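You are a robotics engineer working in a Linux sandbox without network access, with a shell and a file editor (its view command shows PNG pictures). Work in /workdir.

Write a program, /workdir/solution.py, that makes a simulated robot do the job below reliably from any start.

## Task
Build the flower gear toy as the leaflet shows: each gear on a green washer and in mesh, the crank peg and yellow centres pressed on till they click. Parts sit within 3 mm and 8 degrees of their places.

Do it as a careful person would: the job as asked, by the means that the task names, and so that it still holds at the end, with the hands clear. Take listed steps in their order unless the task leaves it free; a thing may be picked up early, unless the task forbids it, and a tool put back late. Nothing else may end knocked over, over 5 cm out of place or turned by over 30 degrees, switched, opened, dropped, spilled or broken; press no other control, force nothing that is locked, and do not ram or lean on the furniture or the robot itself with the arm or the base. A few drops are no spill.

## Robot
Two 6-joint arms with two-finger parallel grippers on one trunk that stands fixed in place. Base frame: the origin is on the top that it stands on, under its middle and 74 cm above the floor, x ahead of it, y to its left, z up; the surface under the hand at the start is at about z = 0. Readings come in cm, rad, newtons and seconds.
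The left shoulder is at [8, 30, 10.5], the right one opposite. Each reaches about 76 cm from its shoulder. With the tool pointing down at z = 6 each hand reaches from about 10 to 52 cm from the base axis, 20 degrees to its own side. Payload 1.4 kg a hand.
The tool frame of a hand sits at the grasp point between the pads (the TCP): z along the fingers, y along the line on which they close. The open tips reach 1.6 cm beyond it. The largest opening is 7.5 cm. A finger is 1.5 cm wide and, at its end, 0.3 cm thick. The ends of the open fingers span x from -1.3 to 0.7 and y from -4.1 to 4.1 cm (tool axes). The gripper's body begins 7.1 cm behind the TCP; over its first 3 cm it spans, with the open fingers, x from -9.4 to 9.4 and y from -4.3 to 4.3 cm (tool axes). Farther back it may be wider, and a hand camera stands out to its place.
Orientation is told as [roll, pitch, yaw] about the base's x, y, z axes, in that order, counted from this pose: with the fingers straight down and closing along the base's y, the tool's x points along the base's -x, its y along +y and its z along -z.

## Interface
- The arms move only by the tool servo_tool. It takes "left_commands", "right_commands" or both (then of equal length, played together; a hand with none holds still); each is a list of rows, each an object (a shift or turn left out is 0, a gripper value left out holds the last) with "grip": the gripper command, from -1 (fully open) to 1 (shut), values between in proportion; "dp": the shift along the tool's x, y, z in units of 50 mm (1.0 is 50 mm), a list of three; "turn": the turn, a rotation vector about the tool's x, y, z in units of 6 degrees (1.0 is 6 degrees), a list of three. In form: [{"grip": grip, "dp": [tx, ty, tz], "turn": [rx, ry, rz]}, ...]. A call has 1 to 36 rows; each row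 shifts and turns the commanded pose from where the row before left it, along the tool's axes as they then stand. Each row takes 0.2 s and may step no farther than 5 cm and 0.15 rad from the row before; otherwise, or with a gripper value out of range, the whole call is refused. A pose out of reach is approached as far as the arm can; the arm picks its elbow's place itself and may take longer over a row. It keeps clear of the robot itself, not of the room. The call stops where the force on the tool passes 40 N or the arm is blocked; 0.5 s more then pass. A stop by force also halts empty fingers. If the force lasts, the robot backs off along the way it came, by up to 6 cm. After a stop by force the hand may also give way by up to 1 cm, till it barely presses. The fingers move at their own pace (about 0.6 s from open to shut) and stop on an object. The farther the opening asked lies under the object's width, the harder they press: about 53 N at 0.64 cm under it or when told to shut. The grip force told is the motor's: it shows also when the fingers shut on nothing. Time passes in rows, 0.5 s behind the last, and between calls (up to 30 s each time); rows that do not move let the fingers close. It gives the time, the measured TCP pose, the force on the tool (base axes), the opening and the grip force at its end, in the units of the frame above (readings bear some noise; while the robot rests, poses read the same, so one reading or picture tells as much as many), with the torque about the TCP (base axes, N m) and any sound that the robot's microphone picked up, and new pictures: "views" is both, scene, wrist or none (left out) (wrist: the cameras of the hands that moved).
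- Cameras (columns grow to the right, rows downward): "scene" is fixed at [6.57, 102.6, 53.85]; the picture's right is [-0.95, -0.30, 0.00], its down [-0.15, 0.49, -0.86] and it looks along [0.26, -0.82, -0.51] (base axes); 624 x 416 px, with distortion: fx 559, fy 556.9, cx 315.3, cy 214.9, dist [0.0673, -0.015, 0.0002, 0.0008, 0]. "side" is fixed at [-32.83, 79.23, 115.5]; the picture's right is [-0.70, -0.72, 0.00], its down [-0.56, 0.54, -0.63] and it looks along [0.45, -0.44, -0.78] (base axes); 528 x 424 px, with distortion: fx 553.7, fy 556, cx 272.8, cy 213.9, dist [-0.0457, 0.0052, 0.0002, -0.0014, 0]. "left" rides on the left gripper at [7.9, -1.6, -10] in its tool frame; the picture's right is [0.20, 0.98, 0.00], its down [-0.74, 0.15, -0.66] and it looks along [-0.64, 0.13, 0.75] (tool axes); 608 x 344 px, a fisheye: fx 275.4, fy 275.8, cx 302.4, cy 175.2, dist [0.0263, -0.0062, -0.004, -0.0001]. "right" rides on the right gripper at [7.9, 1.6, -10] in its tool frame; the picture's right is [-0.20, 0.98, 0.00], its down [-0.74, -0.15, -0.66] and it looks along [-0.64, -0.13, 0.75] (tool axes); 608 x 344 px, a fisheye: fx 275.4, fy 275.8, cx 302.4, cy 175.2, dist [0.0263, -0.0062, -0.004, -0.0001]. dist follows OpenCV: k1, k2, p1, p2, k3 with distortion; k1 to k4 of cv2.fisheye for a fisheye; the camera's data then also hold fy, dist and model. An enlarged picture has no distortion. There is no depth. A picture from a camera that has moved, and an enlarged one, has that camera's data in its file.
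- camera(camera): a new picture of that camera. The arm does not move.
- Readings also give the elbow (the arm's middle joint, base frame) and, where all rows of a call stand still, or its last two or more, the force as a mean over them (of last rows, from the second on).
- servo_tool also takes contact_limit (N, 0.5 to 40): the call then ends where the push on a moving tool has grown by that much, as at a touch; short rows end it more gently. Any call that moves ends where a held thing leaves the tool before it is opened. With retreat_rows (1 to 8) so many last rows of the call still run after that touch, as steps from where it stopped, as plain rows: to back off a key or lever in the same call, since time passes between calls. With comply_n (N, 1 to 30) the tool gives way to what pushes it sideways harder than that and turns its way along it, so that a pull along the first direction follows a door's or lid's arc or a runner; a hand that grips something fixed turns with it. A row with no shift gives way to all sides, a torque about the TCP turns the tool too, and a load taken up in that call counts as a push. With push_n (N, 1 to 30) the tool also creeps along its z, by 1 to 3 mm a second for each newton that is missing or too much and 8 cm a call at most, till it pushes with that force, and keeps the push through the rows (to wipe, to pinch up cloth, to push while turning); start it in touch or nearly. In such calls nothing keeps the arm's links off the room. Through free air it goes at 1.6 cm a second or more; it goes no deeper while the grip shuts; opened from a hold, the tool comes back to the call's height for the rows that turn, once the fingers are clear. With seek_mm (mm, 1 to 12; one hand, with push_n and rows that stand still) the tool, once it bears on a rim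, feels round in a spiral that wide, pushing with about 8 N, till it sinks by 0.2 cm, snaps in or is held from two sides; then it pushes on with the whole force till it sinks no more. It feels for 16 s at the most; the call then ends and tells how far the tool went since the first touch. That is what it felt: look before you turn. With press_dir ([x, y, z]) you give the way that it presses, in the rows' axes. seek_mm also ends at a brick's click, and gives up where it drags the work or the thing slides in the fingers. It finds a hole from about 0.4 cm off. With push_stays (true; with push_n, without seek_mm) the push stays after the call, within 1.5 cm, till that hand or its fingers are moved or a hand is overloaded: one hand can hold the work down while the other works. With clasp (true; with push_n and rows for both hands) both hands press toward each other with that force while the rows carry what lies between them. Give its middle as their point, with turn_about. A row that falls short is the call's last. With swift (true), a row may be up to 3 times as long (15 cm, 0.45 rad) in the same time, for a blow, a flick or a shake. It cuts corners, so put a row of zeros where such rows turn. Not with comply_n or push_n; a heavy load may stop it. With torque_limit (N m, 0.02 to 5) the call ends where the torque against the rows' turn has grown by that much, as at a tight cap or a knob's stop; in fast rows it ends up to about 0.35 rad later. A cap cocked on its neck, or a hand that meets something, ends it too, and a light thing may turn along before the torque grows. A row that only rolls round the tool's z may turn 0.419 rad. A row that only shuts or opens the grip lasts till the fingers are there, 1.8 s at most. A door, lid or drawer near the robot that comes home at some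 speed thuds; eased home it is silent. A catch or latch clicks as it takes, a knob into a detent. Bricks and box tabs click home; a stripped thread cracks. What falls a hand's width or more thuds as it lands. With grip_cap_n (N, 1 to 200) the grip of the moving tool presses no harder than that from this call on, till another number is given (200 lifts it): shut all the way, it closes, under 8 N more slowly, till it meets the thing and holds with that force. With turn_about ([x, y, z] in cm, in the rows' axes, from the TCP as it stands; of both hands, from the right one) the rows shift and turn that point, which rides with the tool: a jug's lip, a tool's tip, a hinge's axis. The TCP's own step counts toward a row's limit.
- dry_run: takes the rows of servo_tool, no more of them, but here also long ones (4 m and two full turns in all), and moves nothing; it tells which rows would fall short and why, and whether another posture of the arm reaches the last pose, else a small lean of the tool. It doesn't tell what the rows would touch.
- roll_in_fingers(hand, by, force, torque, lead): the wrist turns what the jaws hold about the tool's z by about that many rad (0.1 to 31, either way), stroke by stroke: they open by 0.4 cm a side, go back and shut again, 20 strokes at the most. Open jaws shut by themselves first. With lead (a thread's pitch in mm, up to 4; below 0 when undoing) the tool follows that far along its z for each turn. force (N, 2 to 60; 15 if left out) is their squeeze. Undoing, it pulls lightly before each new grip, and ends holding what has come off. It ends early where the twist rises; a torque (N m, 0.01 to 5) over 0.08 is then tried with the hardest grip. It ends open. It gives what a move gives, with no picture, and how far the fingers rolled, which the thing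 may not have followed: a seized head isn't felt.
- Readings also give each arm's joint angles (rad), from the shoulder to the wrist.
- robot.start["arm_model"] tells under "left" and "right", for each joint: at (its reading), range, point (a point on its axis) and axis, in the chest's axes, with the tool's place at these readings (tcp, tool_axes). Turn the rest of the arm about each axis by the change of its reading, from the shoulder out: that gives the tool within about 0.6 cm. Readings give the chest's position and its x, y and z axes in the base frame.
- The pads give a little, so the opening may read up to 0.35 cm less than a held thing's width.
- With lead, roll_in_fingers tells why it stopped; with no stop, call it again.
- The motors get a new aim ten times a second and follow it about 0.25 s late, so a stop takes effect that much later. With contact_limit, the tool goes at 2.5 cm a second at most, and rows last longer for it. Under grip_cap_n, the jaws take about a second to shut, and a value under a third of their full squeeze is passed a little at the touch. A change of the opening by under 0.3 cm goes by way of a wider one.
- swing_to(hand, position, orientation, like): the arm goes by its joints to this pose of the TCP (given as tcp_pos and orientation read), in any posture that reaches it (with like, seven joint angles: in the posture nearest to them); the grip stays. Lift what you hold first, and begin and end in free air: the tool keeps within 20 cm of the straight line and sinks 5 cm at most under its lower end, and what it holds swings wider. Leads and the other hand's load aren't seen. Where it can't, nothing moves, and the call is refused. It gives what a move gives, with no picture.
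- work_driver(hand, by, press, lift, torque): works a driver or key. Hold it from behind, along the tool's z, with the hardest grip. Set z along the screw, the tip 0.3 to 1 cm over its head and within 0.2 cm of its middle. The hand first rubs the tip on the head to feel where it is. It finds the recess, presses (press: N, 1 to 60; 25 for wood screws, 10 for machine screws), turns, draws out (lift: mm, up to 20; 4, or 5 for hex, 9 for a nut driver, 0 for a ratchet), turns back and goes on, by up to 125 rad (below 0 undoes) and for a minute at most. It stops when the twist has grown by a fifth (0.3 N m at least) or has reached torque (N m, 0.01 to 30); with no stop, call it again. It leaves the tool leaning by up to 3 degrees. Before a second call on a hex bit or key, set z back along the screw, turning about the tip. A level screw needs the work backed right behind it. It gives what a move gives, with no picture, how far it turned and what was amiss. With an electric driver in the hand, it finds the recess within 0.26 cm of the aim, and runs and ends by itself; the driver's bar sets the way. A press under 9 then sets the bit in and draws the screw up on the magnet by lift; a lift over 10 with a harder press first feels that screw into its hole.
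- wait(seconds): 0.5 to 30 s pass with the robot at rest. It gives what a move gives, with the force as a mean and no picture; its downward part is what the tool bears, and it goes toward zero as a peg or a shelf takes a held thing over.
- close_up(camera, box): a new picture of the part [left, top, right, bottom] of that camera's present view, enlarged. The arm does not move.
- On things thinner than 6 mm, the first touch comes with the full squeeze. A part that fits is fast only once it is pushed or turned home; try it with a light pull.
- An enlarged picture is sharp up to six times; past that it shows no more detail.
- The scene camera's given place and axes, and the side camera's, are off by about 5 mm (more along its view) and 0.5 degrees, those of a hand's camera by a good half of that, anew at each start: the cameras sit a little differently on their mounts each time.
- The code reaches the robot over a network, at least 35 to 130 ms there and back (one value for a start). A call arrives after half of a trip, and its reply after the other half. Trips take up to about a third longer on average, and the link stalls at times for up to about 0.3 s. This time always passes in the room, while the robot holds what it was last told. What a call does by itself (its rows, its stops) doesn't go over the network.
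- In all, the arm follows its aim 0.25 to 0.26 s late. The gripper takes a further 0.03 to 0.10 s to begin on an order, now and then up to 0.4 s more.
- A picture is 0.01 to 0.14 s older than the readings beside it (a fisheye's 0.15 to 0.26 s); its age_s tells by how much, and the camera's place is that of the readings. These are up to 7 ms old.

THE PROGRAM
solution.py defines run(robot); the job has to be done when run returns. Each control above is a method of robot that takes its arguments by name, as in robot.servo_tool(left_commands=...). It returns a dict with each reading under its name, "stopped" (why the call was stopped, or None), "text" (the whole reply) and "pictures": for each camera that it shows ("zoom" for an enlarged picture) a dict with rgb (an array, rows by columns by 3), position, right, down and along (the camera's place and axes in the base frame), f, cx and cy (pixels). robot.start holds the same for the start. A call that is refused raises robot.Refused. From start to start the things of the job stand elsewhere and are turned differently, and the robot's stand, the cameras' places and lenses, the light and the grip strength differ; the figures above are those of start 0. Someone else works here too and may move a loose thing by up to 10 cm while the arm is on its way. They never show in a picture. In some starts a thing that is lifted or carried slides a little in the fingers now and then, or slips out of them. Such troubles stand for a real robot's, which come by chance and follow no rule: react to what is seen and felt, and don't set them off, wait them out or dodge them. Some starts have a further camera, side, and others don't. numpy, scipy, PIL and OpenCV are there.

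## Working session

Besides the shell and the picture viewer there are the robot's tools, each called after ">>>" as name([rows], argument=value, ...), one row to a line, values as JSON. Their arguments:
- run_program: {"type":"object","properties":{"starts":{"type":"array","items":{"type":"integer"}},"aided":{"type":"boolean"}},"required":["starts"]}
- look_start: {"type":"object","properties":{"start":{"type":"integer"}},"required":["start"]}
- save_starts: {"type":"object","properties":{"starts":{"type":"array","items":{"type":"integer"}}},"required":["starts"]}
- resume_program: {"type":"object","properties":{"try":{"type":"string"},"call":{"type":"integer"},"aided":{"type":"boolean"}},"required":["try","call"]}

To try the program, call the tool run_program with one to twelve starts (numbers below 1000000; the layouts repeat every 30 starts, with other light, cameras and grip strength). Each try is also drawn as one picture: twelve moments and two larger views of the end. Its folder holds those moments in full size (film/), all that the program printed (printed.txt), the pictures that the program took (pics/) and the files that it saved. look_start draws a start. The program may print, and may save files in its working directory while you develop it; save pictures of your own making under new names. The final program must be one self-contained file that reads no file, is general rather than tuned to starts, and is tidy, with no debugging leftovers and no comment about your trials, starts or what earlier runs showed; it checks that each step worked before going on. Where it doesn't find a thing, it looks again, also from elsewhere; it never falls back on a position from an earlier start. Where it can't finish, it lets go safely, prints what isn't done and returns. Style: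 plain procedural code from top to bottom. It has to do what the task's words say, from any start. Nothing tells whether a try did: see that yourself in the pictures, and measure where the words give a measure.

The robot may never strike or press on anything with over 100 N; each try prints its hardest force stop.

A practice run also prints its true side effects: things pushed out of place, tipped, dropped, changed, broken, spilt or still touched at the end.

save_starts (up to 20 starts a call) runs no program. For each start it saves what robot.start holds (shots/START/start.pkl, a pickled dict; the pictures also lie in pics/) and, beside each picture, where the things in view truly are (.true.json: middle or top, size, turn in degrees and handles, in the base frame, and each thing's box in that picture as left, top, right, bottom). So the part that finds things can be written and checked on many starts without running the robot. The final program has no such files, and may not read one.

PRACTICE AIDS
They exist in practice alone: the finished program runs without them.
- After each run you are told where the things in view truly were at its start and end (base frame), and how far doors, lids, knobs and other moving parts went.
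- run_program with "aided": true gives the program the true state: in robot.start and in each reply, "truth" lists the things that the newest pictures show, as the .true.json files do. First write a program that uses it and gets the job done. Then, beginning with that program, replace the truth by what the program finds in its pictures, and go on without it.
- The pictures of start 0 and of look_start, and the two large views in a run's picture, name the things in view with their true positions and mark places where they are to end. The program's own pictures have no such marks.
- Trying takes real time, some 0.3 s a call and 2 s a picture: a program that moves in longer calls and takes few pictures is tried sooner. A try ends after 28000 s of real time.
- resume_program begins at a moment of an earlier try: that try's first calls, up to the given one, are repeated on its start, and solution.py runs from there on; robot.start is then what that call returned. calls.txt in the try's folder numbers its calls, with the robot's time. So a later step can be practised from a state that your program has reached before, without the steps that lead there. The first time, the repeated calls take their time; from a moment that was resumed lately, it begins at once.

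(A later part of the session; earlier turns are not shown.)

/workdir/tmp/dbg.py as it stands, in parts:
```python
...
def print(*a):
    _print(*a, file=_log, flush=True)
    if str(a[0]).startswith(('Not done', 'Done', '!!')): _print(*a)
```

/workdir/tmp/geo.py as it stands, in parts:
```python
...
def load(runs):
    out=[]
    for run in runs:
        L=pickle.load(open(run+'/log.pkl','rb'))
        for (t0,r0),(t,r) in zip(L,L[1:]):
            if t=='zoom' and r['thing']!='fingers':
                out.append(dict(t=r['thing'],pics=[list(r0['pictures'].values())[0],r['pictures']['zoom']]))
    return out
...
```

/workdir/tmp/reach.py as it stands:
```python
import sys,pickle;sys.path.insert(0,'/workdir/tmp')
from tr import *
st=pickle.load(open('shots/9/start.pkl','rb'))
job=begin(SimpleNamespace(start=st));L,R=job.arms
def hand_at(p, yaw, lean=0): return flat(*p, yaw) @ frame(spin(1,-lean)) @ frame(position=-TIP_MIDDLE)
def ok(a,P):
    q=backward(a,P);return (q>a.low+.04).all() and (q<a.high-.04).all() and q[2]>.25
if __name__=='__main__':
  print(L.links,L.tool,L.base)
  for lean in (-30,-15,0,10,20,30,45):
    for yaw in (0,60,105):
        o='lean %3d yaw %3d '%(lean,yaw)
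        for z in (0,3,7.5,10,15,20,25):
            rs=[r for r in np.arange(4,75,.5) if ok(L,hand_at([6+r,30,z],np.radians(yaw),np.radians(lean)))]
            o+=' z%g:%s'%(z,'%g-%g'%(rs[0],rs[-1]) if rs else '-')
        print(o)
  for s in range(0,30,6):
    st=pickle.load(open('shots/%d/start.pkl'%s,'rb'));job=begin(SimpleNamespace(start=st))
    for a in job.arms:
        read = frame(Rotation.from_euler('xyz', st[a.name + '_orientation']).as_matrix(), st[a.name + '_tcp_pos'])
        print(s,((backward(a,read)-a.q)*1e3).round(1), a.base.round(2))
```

```bash
cd /workdir; cat tmp/x4.py; cat tmp/x2.py; cat tmp/tr.py; cat tmp/orc.py; ls shots | head -50; ls runs | tail -20
```

```text
def run(robot):
    job = begin(robot); out = []
    def keep(arm):
        return {'q': arm.q, 'way': arm.way, 'name': arm.name, 'opening': arm.opening, 'picture': {k: v for k, v in arm.picture.items() if k != 'image'}, 'truth': job.reply['truth']}
    for arm in job.arms:
        get_in_step(job, arm)
        for place, opening in zip(SURVEY, (7, 3, 0.3)):
            follow(job, arm, [backward(arm, stance(arm, *place))], pace=4, opening=opening, look=True, rest=1)
            out.append(keep(arm))
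            if opening > 1:
                corners = np.array([TIP_CORNER[0], 0, TIP_CORNER[2]])
                out[-1]['zoom'] = {k: v for k, v in close_up(job, arm, moved(inverse(arm.mount), corners), arm.opening / 2 + 1.5).items() if k != 'image'}
        follow(job, arm, [backward(arm, stance(arm, *PARKED))], pace=4)
    fixed = {c: robot.camera(camera=c)['pictures'][c] for c in ('scene', 'side') if c in robot.start['pictures']}
    pickle.dump((robot.start, out, fixed), open('survey.pkl', 'wb'))
exec_dummy = 0
WIDTH = {WASHER: 3.2, CENTRE: 2.0, PEG: 1.4, **dict.fromkeys(GEARS, 2.0)}
def hand_at(p, yaw):
    return flat(*p, yaw) @ frame(position=-TIP_MIDDLE)
def heading(arm, p): return np.arctan2(p[1] - arm.base[1], p[0] - arm.base[0])
def sync(job, arm, pose):
    aim = aim_for(job, arm, pose); M = forward(arm, aim)
    take(job, job.robot.swing_to(hand=arm.name, position=M[:3, 3].tolist(), orientation=Rotation.from_matrix(M[:3, :3]).as_euler('xyz').tolist()))
    arm.aim = aim
def up(job, arm, z=7.5):
    M = hand_pose(job, arm); M[2, 3] = max(M[2, 3], z + 1.6); return M
def calibrate(job, arm):
    B = lying(job.state, BOARD); c = moved(B, [5, -2, 0]); az = heading(arm, c)
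    for k, (dy, z, op) in enumerate(((0, 9, 7), (-1, 9, 3), (1, 8, 7))):
        f = np.array([np.cos(az + dy), np.sin(az + dy), 0])
        move(job, arm, hand_at(c - f * 3 + [0, 0, z], az + dy), opening=op, look=True, rest=1)
        see_board(job, arm); say(job, arm, 'cal %s' % ((arm.aim - arm.q) * 1e3))
        if k < 2: print('tips ok', see_fingertips(job, arm))
def turns_of(kind): return np.arange(8) * np.pi / 4 / FOLDS[kind] if FOLDS[kind] else [0]
def blob(job, arm, kind, p):
    E = eye_pose(job, arm)
    pose, score = locate(arm.picture, job.shapes[kind], inverse(E) @ flat(*p[:2]), 4, turns_of(kind), .1)
    print('   locate', score, (E @ pose)[:2, 3]); return E @ pose
def tipz(job, arm): return moved(hand_pose(job, arm), TIP_MIDDLE)[2]
def in_hand(job, arm, guess, doubt, zoom=True):
    kind = arm.held
    pic = close_up(job, arm, moved(guess, [0, 0, HEIGHT[kind] / 2]), max(RADIUS[kind], HEIGHT[kind] / 3) + .6) if zoom else arm.picture
    loose = fit(pic, job.shapes[kind], guess, np.diag([.15, .15, .4, .02, .02, .1]) ** 2)
    found = fit(pic, job.shapes[kind], guess, doubt); trace('sight', kind, pic, found, guess)
    G = mount_pose(job, arm) @ found.pose
    print('   in hand', 'zoom' if zoom else 'fish', G[:3, 3], np.degrees(untwist(G)[3:]), 'loose', (mount_pose(job, arm) @ loose.pose)[:3, 3])
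    return found.pose
def pick(job, arm, kind, p, dyaw=0):
    yaw = heading(arm, p) + dyaw; f = np.array([np.cos(yaw), np.sin(yaw), 0]); p = np.r_[p[:2], 0]
    settle(job, arm, hand_at(p - f * 1 + [0, 0, HEIGHT[kind] + 1.5], yaw), via=[up(job, arm), hand_at(p - f * 1 + [0, 0, 9], yaw)], opening=WIDTH[kind] + 2.4, look=True, rest=0)
    P = blob(job, arm, kind, p)
    forget(job, PART, [*P[:2, 3], yaw_of(P)], [.3, .3, .08]); sight(job, arm, arm.picture, kind, PART, 2)
    at = lambda z: hand_at([*job.state[3:5], z], yaw) @ flat(0, 0)
    settle(job, arm, at(.6), via=[at(HEIGHT[kind] + 1)], look=True, rest=0); sight(job, arm, arm.picture, kind, PART, 2)
    settle(job, arm, at(.6))
    for z in (.2, -.1, -.4, -.7):
        sink(job, arm, at(z), rest=2); say(job, arm, '   cmd %.2f tip %.2f' % (z, tipz(job, arm)))
    steer(job, arm, [], opening=0, rest=6, grip_cap_n=20); say(job, arm, 'closed tip %.2f' % tipz(job, arm)); assert arm.opening > 1
    steer(job, arm, [], opening=0, rest=2, grip_cap_n=200); say(job, arm, 'closed'); 
    guess, doubt = expected(job, arm, PART); arm.held = kind
    G = mount_pose(job, arm) @ guess; print('   grasp', G[:3, 3], np.degrees(untwist(G)[3:]))
    G[1, 3] = 0; G[2, 3] = -1.6; guess = inverse(mount_pose(job, arm)) @ G
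    move(job, arm, at(3), pace=1, look=True); say(job, arm, 'lifted')
    in_hand(job, arm, guess, np.diag([.2, .15, .005, .01, .01, .1]) ** 2, False)
    arm.grip = in_hand(job, arm, guess, np.diag([.2, .15, .005, .01, .01, .1]) ** 2)
def held_in_board(job, arm):
    return inverse(lying(job.state, BOARD)) @ eye_pose(job, arm) @ arm.grip
def hand_for(job, arm, spot, yaw):
    G = mount_pose(job, arm) @ arm.grip
    return flat(*moved(lying(job.state, BOARD), spot), yaw + yaw_of(G)) @ inverse(G)
def report(job, arm, tag, xy):
    H = held_in_board(job, arm); say(job, arm, '%s err %s z %.2f tilt %.1f' % (tag, (H[:2, 3] - xy) * 10, H[2, 3], np.degrees(tilt_of(H))))
    return apart(H[:2, 3], xy)
def place(job, arm, i, offs):
    xy = AXLES[i]; yaw = heading(arm, moved(lying(job.state, BOARD), [*xy, 0]))
    settle(job, arm, hand_for(job, arm, [*xy, AXLE_TOP + .5], yaw), via=[up(job, arm), hand_for(job, arm, [*xy, 7.5], yaw)], look=True, rest=0)
    see_board(job, arm); in_hand(job, arm, arm.grip, np.diag([.1, .1, .005, .01, .01, .05]) ** 2, False); arm.grip = in_hand(job, arm, arm.grip, np.diag([.1, .1, .005, .01, .01, .05]) ** 2); report(job, arm, 'over', xy)
    for off in offs:
        to = xy + off
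        for k in range(2):
            settle(job, arm, hand_for(job, arm, [*to, AXLE_TOP + .2], yaw), look=k == 0, rest=2 * k)
            if k == 0: see_board(job, arm)
            report(job, arm, 'align', xy)
        sink(job, arm, hand_for(job, arm, [*to, AXLE_SHOULDER], yaw), pace=.3, look=True); report(job, arm, 'down', xy); see_board(job, arm); report(job, arm, 'seen', xy)
        if held_in_board(job, arm)[2, 3] < AXLE_TOP - .2: break
    for z in (4.6, 4, 3, 2, 1):
        sink(job, arm, hand_for(job, arm, [*to, z], yaw), pace=.5, rest=2); report(job, arm, 'press %.1f' % z, xy)
        if job.reply.get('heard'): break
    steer(job, arm, [], look=True); see_board(job, arm); report(job, arm, 'seen', xy); in_hand(job, arm, arm.grip, np.diag([.1, .1, .1, .05, .05, .05]) ** 2)
    move(job, arm, hand_for(job, arm, [*to, AXLE_SHOULDER + .6], yaw), rest=2); report(job, arm, 'pull', xy)
    steer(job, arm, [], opening=3.4, rest=4); arm.held = None; say(job, arm, 'opened')
    move(job, arm, up(job, arm, 7), pace=1.5, look=True)
    print('   truth', [(t['name'], moved(inverse(lying(job.state, BOARD)), t['centre']), t['tilt']) for t in job.reply['truth'] if t['centre'][2] > 3])
def run(robot):
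    job = begin(robot); T = robot.start['truth']; b = [t for t in T if t['name'] == 'gear board'][0]
    forget(job, BOARD, [*b['centre'][:2], np.radians(b['yaw'])], [.1, .1, .01])
    L, R = job.arms
    caps = sorted({tuple(t['centre']) for t in T if t['name'] == 'flower centre' and t['centre'][0] < 40 and apart(t['centre'], R.base) > 21 and t['centre'][1] < -9}, key=lambda c: c[1])
    try:
        sync(job, R, hand_at([30, -30, 11], 0)); calibrate(job, R)
        for c, i, offs in zip(caps, (4, 3), ([[0, 0]], [[.22, 0], [.17, 0], [.12, 0], [.07, 0], [0, 0]])):
            pick(job, R, CENTRE, c); place(job, R, i, offs)
    finally:
        dump()
import sys,pickle,glob,cv2,numpy as np
sys.path.insert(0,'/workdir')
ns={'trace':lambda *a:0};exec(''.join(open(f).read() for f in sorted(glob.glob('/workdir/src/[a-e]_*.py'))),ns);globals().update(ns)
def drawn(t,n):
    if t[0]=='tips':
        im=t[1]['rgb'][:,:,::-1].copy()
        for u in t[2]: cv2.circle(im,tuple(np.round(u).astype(int)),3,(0,255,255),1)
    else:
        _,kind,pic,pose=t[:4];im=pic['rgb'][:,:,::-1].copy();sh=shape_of(kind) if kind!='stud' else stud_shape()
        P,D,C=outline(sh,inverse(pose)[:3,3],4*np.linalg.norm(pose[:3,3])/pic['f'])
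        ok,e,_=edges(balanced(pic,pic['gain']),pose,P,D,C,3)
        for u,o in zip(pixels(pic,moved(pose,P)),ok): cv2.circle(im,tuple(np.round(u).astype(int)),1 if im.shape[0]>400 else 0,(0,255,255) if o else (255,0,0),-1)
    cv2.putText(im,'#%d'%n,(5,20),0,.7,(0,0,255),2);return im
if __name__=='__main__':
    T=pickle.load(open(glob.glob('/workdir/runs/%s*/trace.pkl'%sys.argv[1])[0],'rb'))
    ims=[drawn(T[int(n)],int(n)) for n in sys.argv[2:]]
    rows=[]
    for i in range(0,len(ims),3):
        r=ims[i:i+3];H=max(x.shape[0] for x in r);c=np.zeros((H,608*3,3),np.uint8)
        for k,x in enumerate(r): c[:x.shape[0],608*k:608*k+x.shape[1]]=x[:,:608]
        rows.append(c)
    im=np.vstack(rows)[:,:608*min(3,len(ims))];cv2.imwrite('/workdir/tmp/a.png',cv2.resize(im,None,fx=.75,fy=.75,interpolation=cv2.INTER_AREA) if len(ims)>3 else im)
from reach import *
import glob,re
from scipy.optimize import minimize
O=[o for f in glob.glob('runs/019*/oracle.pkl') for o in pickle.load(open(f,'rb'))]
O=[(q,t.split('\n')[0]) for q,t in O]
O=[(q,t) for q,t in O if t.startswith('every') or ("robot's body" in t and 'no clear' in t)]
Q=np.array([q for q,t in O]);bad=np.array([not t.startswith('every') for q,t in O]);P=forward(L,Q);S=skeleton(L,Q)
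near=np.linalg.norm(P[:,:2,3]-L.base[:2],axis=1)<np.linalg.norm(P[:,:2,3],axis=1)
print(len(O),bad.mean(),bad[near].mean(),bad[~near].mean())
def pts(p): return np.einsum('nij,kj->nki',P[:,:3,:3],np.array(p,float))+P[:,None,:3,3]
def seg(X,a,b):
    a=np.broadcast_to(a,(len(X),3))[:,None];b=np.broadcast_to(b,(len(X),3))[:,None];d=b-a
    t=np.clip(((X-a)*d).sum(-1)/(d*d).sum(-1),0,1);return np.linalg.norm(X-a-t[...,None]*d,axis=-1).min(1)
G={'cam':pts([[-7.9,-1.6,11]]),'body':pts([[x,y,z] for x in(-.7,4.4,9.4) for y in(-4.3,4.3) for z in(5,11)]),'tips':pts([[0,4,-1.6],[0,-4,-1.6]]),'wrist':pts([[4.4,0,z] for z in(12,16,20)])}
def model(x,detail=False):
    D={}
    for i,(k,X) in enumerate(G.items()):
        D[k,'base']=seg(X,L.base,L.base+[0,0,10.5])-x[i]
        D[k,'upper']=seg(X,S[:,0],S[:,1])-x[4+i]
        D[k,'mast']=seg(X,np.array([x[12],0,0]),np.array([x[12]+x[13],0,40]))-x[8+i]
    return D if detail else np.min(list(D.values()),0)
def loss(x): return np.log1p(np.exp(np.where(bad,1,-1)*model(x)*2)).sum()+1e-3*((x-x0)**2).sum()
x0=np.array([7,5,5,8,6,4,4,7,6,4,4,7,0,-5.]);x=minimize(loss,x0,method='Powell').x;print(x.round(1),loss(x))
m=model(x);print('missed',np.sort(m[bad&(m>0)]).round(1),'false',np.sort(m[~bad&(m<0)]).round(1))
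import collections;D=model(x,True);K=list(D);print(collections.Counter(K[i] for i in np.argmin(list(D.values()),0)[bad]))
for i in np.nonzero(bad&(m>1))[0][:12]: print(P[i,:3,3].round(),Q[i].round(2),m[i].round(1),O[i][1][28:110])
0
1
10
11
12
13
14
15
16
17
18
19
2
20
21
22
23
24
25
26
27
28
29
3
4
5
6
7
8
9
016_start9
017_start22
017_start3
017_start4
017_start9
018_start18
019_start18
019_start3
020_start0
020_start10
020_start13
020_start17
020_start19
020_start20
020_start24
020_start26
020_start27
020_start29
020_start5
020_start7
```

View /workdir/start0/pics/000_side.png

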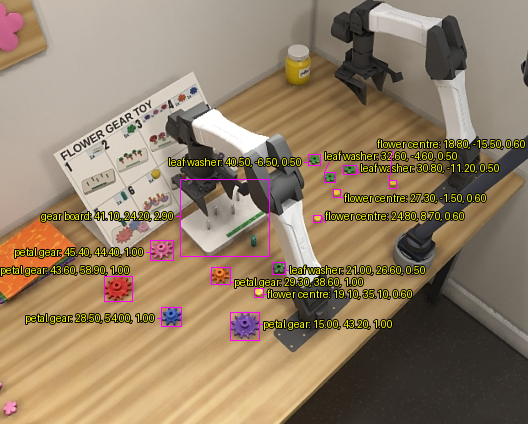

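View /workdir/start0/pics/000_scene.png

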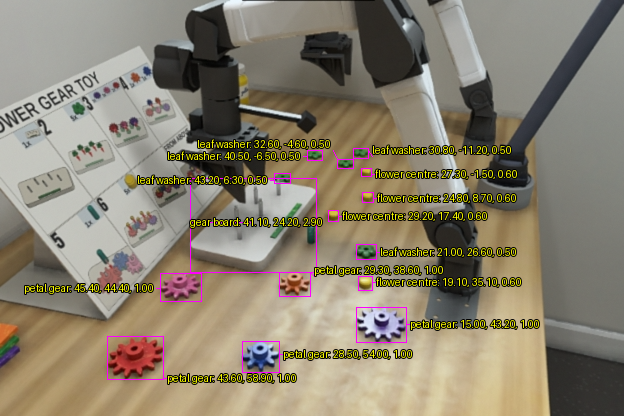

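```bash
cd /workdir; cat > tmp/sv.py <<'E'
import sys,pickle,cv2,numpy as np
n=sys.argv[1]
st,out,fx=pickle.load(open(f'/workdir/runs/020_start{n}/survey.pkl','rb'))
ims=[st['pictures']['left']['rgb']]+[o['picture']['rgb'] for o in out[:3]]+[st['pictures']['right']['rgb']]+[o['picture']['rgb'] for o in out[3:]]
im=np.vstack([np.hstack(ims[:2]),np.hstack(ims[2:4]),np.hstack(ims[4:6]),np.hstack(ims[6:])])
cv2.imwrite('/workdir/tmp/a.png',im[:,:,::-1])
E
python3 tmp/sv.py 7; cat tmp/lays.py; cat shots/7/pics/*scene*.true.json | head -c 1500
```

```text
import json,glob,numpy as np
def things(s):
    T={}
    for f in glob.glob(f'/workdir/shots/{s}/pics/*.true.json'):
        for t in json.load(open(f))['things']: T[(t['name'],tuple(t['centre']))]=t
    return list(T.values())
if __name__=='__main__':
  for s in range(30):
    T=things(s);b=[t for t in T if t['name']=='gear board'][0]
    o='%2d B(%.0f,%.0f,%d)'%(s,*b['centre'][:2],b['yaw'])
    for n in ('leaf washer','petal gear','crank peg','flower centre'):
        o+=' %s:'%n.split()[1][0].upper()+''.join('(%.0f,%.0f)'%tuple(t['centre'][:2]) for t in T if t['name']==n)
    print(o)
{"time_s": 0.0, "things": [{"name": "gear board", "centre": [33.8, 23.4, 2.9], "size": [26.0, 13.2, 5.8], "yaw": -2.0, "tilt": 0, "foot_top_z": [0.0, 5.8], "box": [202, 189, 305, 256]}, {"name": "leaf washer", "centre": [14.9, 11.4, 0.5], "size": [3.3, 3.4, 0.9], "yaw": 173.0, "tilt": 0, "foot_top_z": [0.0, 0.9], "box": [356, 228, 371, 239]}, {"name": "petal gear", "centre": [39.3, 59.7, 1.0], "size": [6.7, 6.7, 1.9], "yaw": 164.0, "tilt": 0, "foot_top_z": [0.0, 1.9], "box": [57, 270, 100, 296]}, {"name": "leaf washer", "centre": [47.1, 12.5, 0.5], "size": [3.3, 3.4, 0.9], "yaw": 82.0, "tilt": 0, "foot_top_z": [0.0, 0.9], "box": [252, 187, 266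, 195]}, {"name": "petal gear", "centre": [25.0, 39.0, 1.0], "size": [4.7, 4.7, 1.9], "yaw": 5.0, "tilt": 0, "foot_top_z": [0.0, 1.9], "box": [214, 257, 240, 276]}, {"name": "leaf washer", "centre": [25.2, -5.0, 0.5], "size": [3.3, 3.4, 0.9], "yaw": 165.0, "tilt": 0, "foot_top_z": [0.0, 0.9], "box": [365, 192, 379, 200]}, {"name": "petal gear", "centre": [44.7, 35.5, 1.0], "size": [5.7, 5.5, 1.9], "yaw": 99.0, "tilt": 0, "foot_top_z": [0.0, 1.9], "box": [168, 217, 197, 233]}, {"name": "leaf washer", "centre": [44.3, -12.1, 0.5], "size": [3.3, 3.4, 0.9], "yaw": -109.0, "tilt": 0, "foot_top_z": [0.0, 0.9], "box": [327, 165, 339, 172]}, {"name": "petal gear", "centre": [17.8, 60.3, 1.0], "size": [4.7, 4.7, 1.9], "yaw": 60.0, "tilt": 0, "foot_top_z": [0.0, 1.9], "box": [122, 329, 158, 355]}, {"name": "leaf washer", "centre": [33.5, 0.9, 0.5]
```

View /workdir/tmp/a.png

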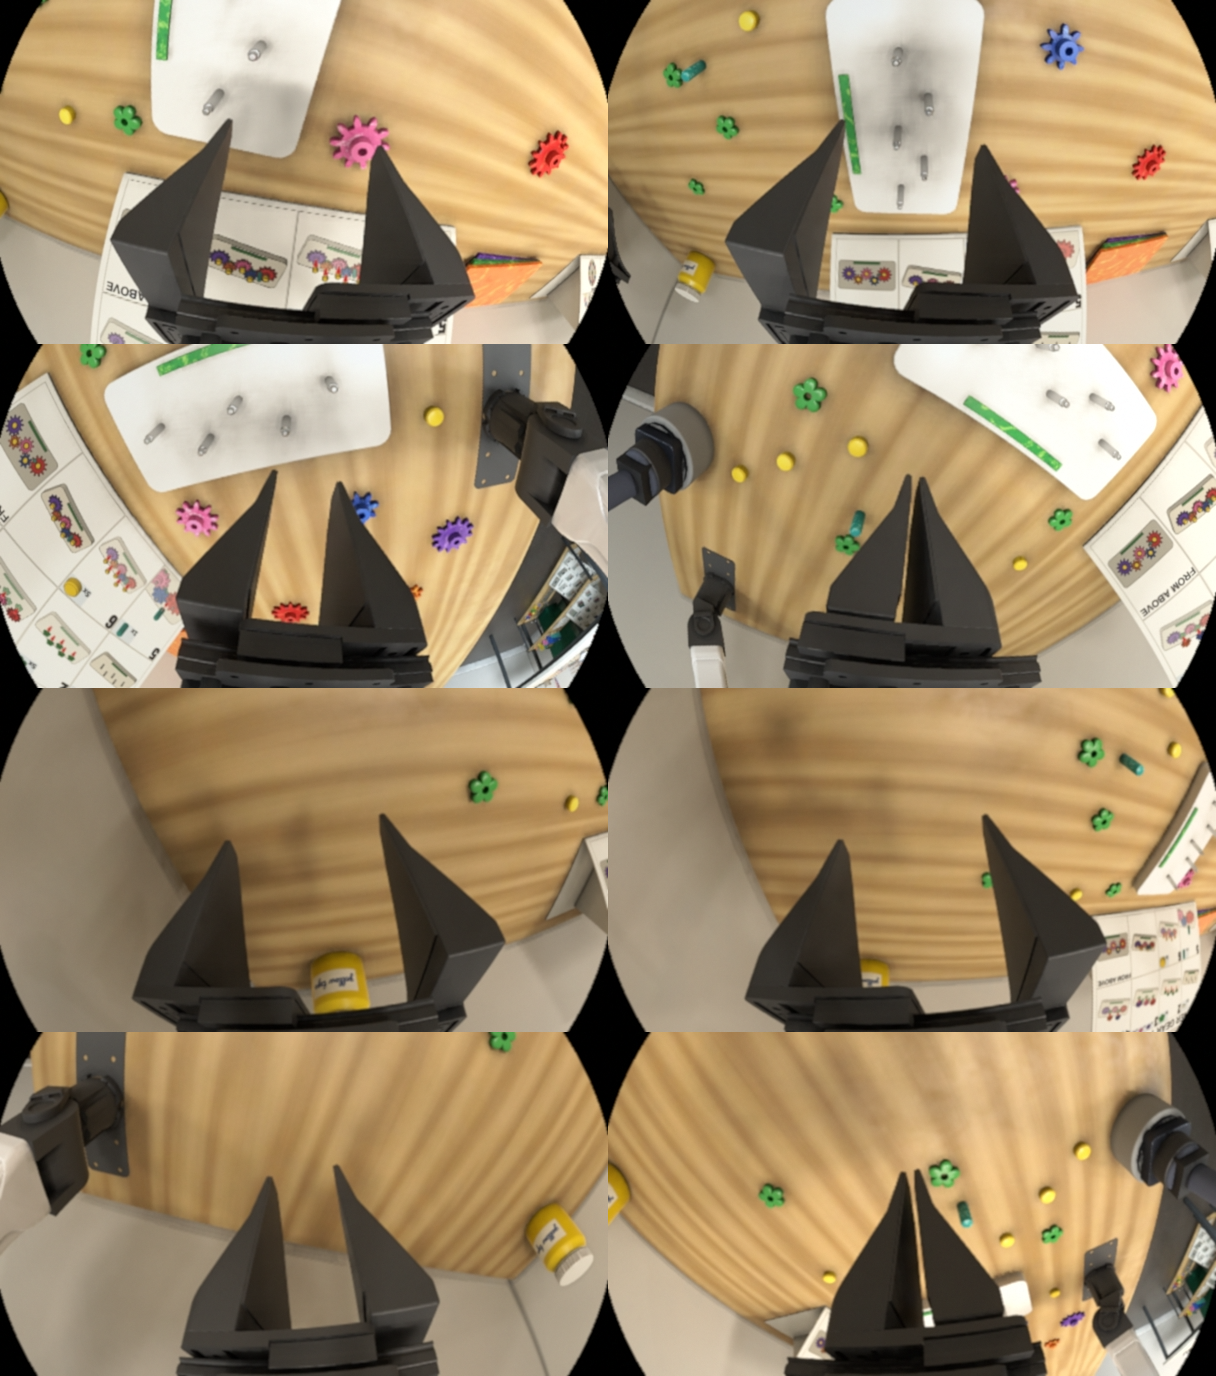

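```bash
cd /workdir; python3 tmp/lays.py; cat tmp/rect.py; cat tmp/reach.py
```

```text
 0 B(41,24,-93) W:(21,27)(31,-11)(43,6)(33,-5)(40,-6) G:(44,59)(28,54)(45,44)(29,39)(15,43) P: C:(25,9)(27,-2)(19,-16)(19,35)(29,17)
 1 B(30,18,-91) W:(21,-0)(33,-17)(48,-17)(22,-9)(31,-26) G:(46,53)(31,42)(15,44)(16,35)(30,61) P: C:(15,25)(34,-0)(29,2)(41,12)(36,-7)
 2 B(31,12,-90) W:(48,19)(32,-27)(49,-13)(31,-6)(49,6) G:(38,50)(12,14)(36,32)(15,46)(19,33) P: C:(40,-10)(57,-4)(40,23)(36,-14)(25,-23)
 3 B(32,3,-91) W:(44,9)(21,-15)(28,-18)(18,-3)(43,-15) G:(41,30)(10,11)(32,42)(41,20)(29,26) P: C:(45,-1)(20,7)(46,-29)(30,-28)(16,-25)
 4 B(32,6,-90) W:(17,-1)(29,-20)(48,-18)(32,-33)(7,-15) G:(27,46)(16,10)(44,24)(46,9)(20,28) P: C:(34,-26)(42,-0)(39,-17)(46,-11)(30,-13)
 5 B(31,-15,-45) W:(55,-28)(41,-34)(62,-35)(27,-48)(53,-52) G:(19,8)(17,-27)(16,19)(13,-7)(3,-15) P: C:(28,-29)(38,-48)(52,-23)(47,-46)(38,-2)
 6 B(32,16,-90) W:(33,-6)(37,-14)(18,-10)(46,3)(18,-18) G:(33,45)(24,37)(46,27)(14,19)(45,47) P: C:(27,-18)(21,12)(43,-19)(16,13)(43,16)
 7 B(34,23,-2) W:(15,11)(47,12)(25,-5)(44,-12)(34,1) G:(39,60)(25,39)(45,36)(18,60)(12,47) P: C:(16,29)(9,-1)(15,3)(48,4)(22,9)
 8 B(29,4,-87) W:(52,-13)(43,15)(28,-23)(17,-9)(47,-24) G:(44,32)(34,43)(26,29)(42,22)(5,12) P: C:(40,-3)(34,-24)(27,-13)(16,-29)(48,-3)
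 9 B(32,6,-90) W:(17,11)(30,-20)(43,-18)(45,12)(20,-22) G:(22,41)(7,11)(44,-3)(14,23)(40,29) P:(16,4) C:(16,-2)(23,-10)(39,-12)(31,-28)
10 B(22,1,-90) W:(14,-25)(9,3)(2,-18)(9,-16)(19,-18) G:(16,25)(27,36)(7,13)(35,8)(34,20) P: C:(17,-33)(28,-21)(34,-34)(39,-25)(10,-9)
11 B(33,-6,-86) W:(45,2)(44,-23)(28,-28)(14,-25)(49,-6) G:(41,36)(29,14)(37,20)(47,24)(12,5) P: C:(31,-41)(45,-32)(34,-28)(19,-23)(18,-15)
12 B(33,-2,-93) W:(20,-12)(33,-26)(51,-30)(42,-20)(26,-20) G:(34,37)(38,26)(49,34)(31,28)(13,7) P: C:(13,-18)(44,-5)(27,-40)(19,-32)(18,-18)
13 B(23,2,-170) W:(40,-37)(35,-18)(17,-28)(44,2)(10,-12) G:(36,44)(30,28)(51,33)(43,12)(14,19) P: C:(38,-31)(39,-13)(40,-18)(33,14)(30,-32)
14 B(31,-7,-93) W:(33,-25)(12,1)(41,-35)(18,11)(25,-36) G:(38,23)(5,11)(24,19)(34,12)(32,34) P: C:(42,-12)(16,-4)(20,-21)(15,-34)(31,-38)
15 B(31,-1,-89) W:(34,-40)(47,-16)(8,-7)(25,-26)(15,-4) G:(39,41)(44,14)(27,41)(45,2)(14,5) P: C:(26,-34)(42,-14)(40,-23)(20,-10)(43,-5)
16 B(26,10,-90) W:(27,-9)(37,2)(22,-26)(13,22)(6,11) G:(19,35)(36,50)(44,40)(42,14)(39,24) P: C:(25,-15)(36,13)(12,-1)(9,3)(35,-15)
17 B(35,23,92) W:(2,-13)(24,-15)(19,15)(36,4)(44,-16) G:(44,58)(27,64)(21,48)(21,30)(4,46) P: C:(10,0)(17,23)(48,3)(13,15)(27,6)
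18 B(33,27,-92) W:(15,-2)(24,0)(14,-11)(50,-4)(35,2) G:(45,55)(22,54)(12,52)(13,41)(18,29) P: C:(44,12)(49,5)(22,16)(50,23)(20,-4)
19 B(25,8,-140) W:(46,10)(33,-1)(-4,-22)(17,-20)(4,-10) G:(49,39)(36,23)(50,17)(24,36)(17,21) P: C:(11,-6)(7,6)(27,-25)(-9,17)(11,-12)
20 B(28,-10,-89) W:(39,-46)(13,-18)(31,-50)(14,-12)(21,-38) G:(42,22)(4,14)(28,23)(29,11)(14,8) P: C:(39,-23)(39,-32)(34,-40)(32,-36)(42,-10)
21 B(32,2,-86) W:(14,-1)(33,-19)(16,-28)(22,5)(18,-9) G:(30,44)(14,17)(40,26)(23,26)(50,36) P: C:(43,10)(19,-4)(43,3)(46,-8)(22,-16)
22 B(31,9,-86) W:(46,13)(27,-16)(45,-3)(9,-3)(46,-19) G:(28,32)(17,25)(24,49)(42,31)(9,45) P: C:(36,-18)(28,-10)(11,-18)(20,-11)(20,-5)
23 B(35,22,0) W:(11,-16)(37,5)(25,-10)(55,-17)(34,-22) G:(21,41)(20,53)(35,47)(31,36)(19,8) P: C:(19,-16)(40,10)(26,7)(44,-3)(49,-12)
24 B(32,11,-90) W:(42,-7)(13,-3)(25,-12)(18,3)(33,-17) G:(29,55)(32,28)(40,31)(25,38)(7,15) P: C:(13,-22)(59,-13)(46,7)(20,12)(48,-14)
25 B(32,16,-90) W:(17,21)(20,-0)(35,-6)(23,-12)(43,-10) G:(46,46)(26,35)(46,23)(26,47)(16,46) P: C:(38,-1)(12,19)(15,-4)(18,-25)(44,6)
26 B(30,-16,-92) W:(42,-15)(12,-16)(34,-46)(13,-38)(43,-38) G:(18,-7)(38,10)(31,23)(55,15)(13,8) P: C:(42,-31)(24,-48)(17,-23)(49,-38)(20,-14)
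27 B(32,26,-90) W:(39,-16)(43,22)(44,9)(32,4)(21,18) G:(43,63)(19,30)(16,59)(14,38)(39,49) P: C:(25,-1)(30,-10)(46,29)(32,-1)(34,9)
28 B(32,16,-90) W:(34,-8)(16,-0)(24,-12)(19,6)(16,16) G:(42,38)(28,55)(44,16)(32,36)(22,35) P: C:(38,-27)(41,-14)(27,-18)(32,-2)(35,-22)
29 B(26,-6,178) W:(28,-38)(46,-29)(41,-38)(36,-44)(22,-31) G:(19,25)(50,17)(55,10)(34,13)(12,11) P: C:(20,-44)(29,-22)(43,-21)(31,-17)(44,-13)
import pickle,sys;sys.path.insert(0,'tmp')
from vis0 import *
xs=np.arange(85,-20,-.3);ys=np.arange(80,-70,-.3)
X,Y=np.meshgrid(xs,ys,indexing='ij');P=np.c_[X.ravel(),Y.ravel(),X.ravel()*0]
ims=[]
for s in map(int,sys.argv[1:]):
    d=pickle.load(open(f'shots/{s}/start.pkl','rb'))
    pic=d['pictures']['side'];u=pixels(pic,app(inv(campose(pic)),P)).reshape(*X.shape,2).astype(np.float32)
    im=cv2.remap(pic['rgb'][:,:,::-1],u,None,cv2.INTER_LINEAR).copy()
    for y in (30,0,-30):
        for x in (0,50): cv2.drawMarker(im,(int((80-y)/.3),int((85-x)/.3)),(255,0,0),cv2.MARKER_CROSS,8)
    cv2.putText(im,str(s),(5,20),0,.7,(0,0,255),2);ims.append(im)
cv2.imwrite('tmp/a.png',np.vstack([np.hstack(ims[i:i+4]) for i in range(0,len(ims),4)]))
import sys,pickle;sys.path.insert(0,'/workdir/tmp')
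from tr import *
st=pickle.load(open('shots/9/start.pkl','rb'))
job=begin(SimpleNamespace(start=st));L,R=job.arms
def hand_at(p, yaw, lean=0): return flat(*p, yaw) @ frame(spin(1,-lean)) @ frame(position=-TIP_MIDDLE)
def ok(a,P):
    q=backward(a,P);return (q>a.low+.04).all() and (q<a.high-.04).all() and q[2]>.25
if __name__=='__main__':
  print(L.links,L.tool,L.base)
  for lean in (-30,-15,0,10,20,30,45):
    for yaw in (0,60,105):
        o='lean %3d yaw %3d '%(lean,yaw)
        for z in (0,3,7.5,10,15,20,25):
            rs=[r for r in np.arange(4,75,.5) if ok(L,hand_at([6+r,30,z],np.radians(yaw),np.radians(lean)))]
            o+=' z%g:%s'%(z,'%g-%g'%(rs[0],rs[-1]) if rs else '-')
        print(o)
  for s in range(0,30,6):
    st=pickle.load(open('shots/%d/start.pkl'%s,'rb'));job=begin(SimpleNamespace(start=st))
    for a in job.arms:
        read = frame(Rotation.from_euler('xyz', st[a.name + '_orientation']).as_matrix(), st[a.name + '_tcp_pos'])
        print(s,((backward(a,read)-a.q)*1e3).round(1), a.base.round(2))
```

```bash
cd /workdir; python3 - <<'E'
import pickle
print([s for s in range(30) if 'side' in pickle.load(open(f'shots/{s}/start.pkl','rb'))['pictures']])
E
python3 tmp/rect.py $(python3 - <<'E'
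import pickle
L=[s for s in (5,7,10,13,17,19,20,23,26,29,2,24,27,18,14,12) if 'side' in pickle.load(open(f'shots/{s}/start.pkl','rb'))['pictures']]
print(*L[:len(L)//4*4])
E
)
```

```text
[0, 1, 2, 3, 4, 5, 6, 7, 8, 9, 10, 11, 12, 13, 14, 15, 16, 17, 18, 19, 20, 21, 22, 23, 24, 25, 26, 27, 28, 29]
```

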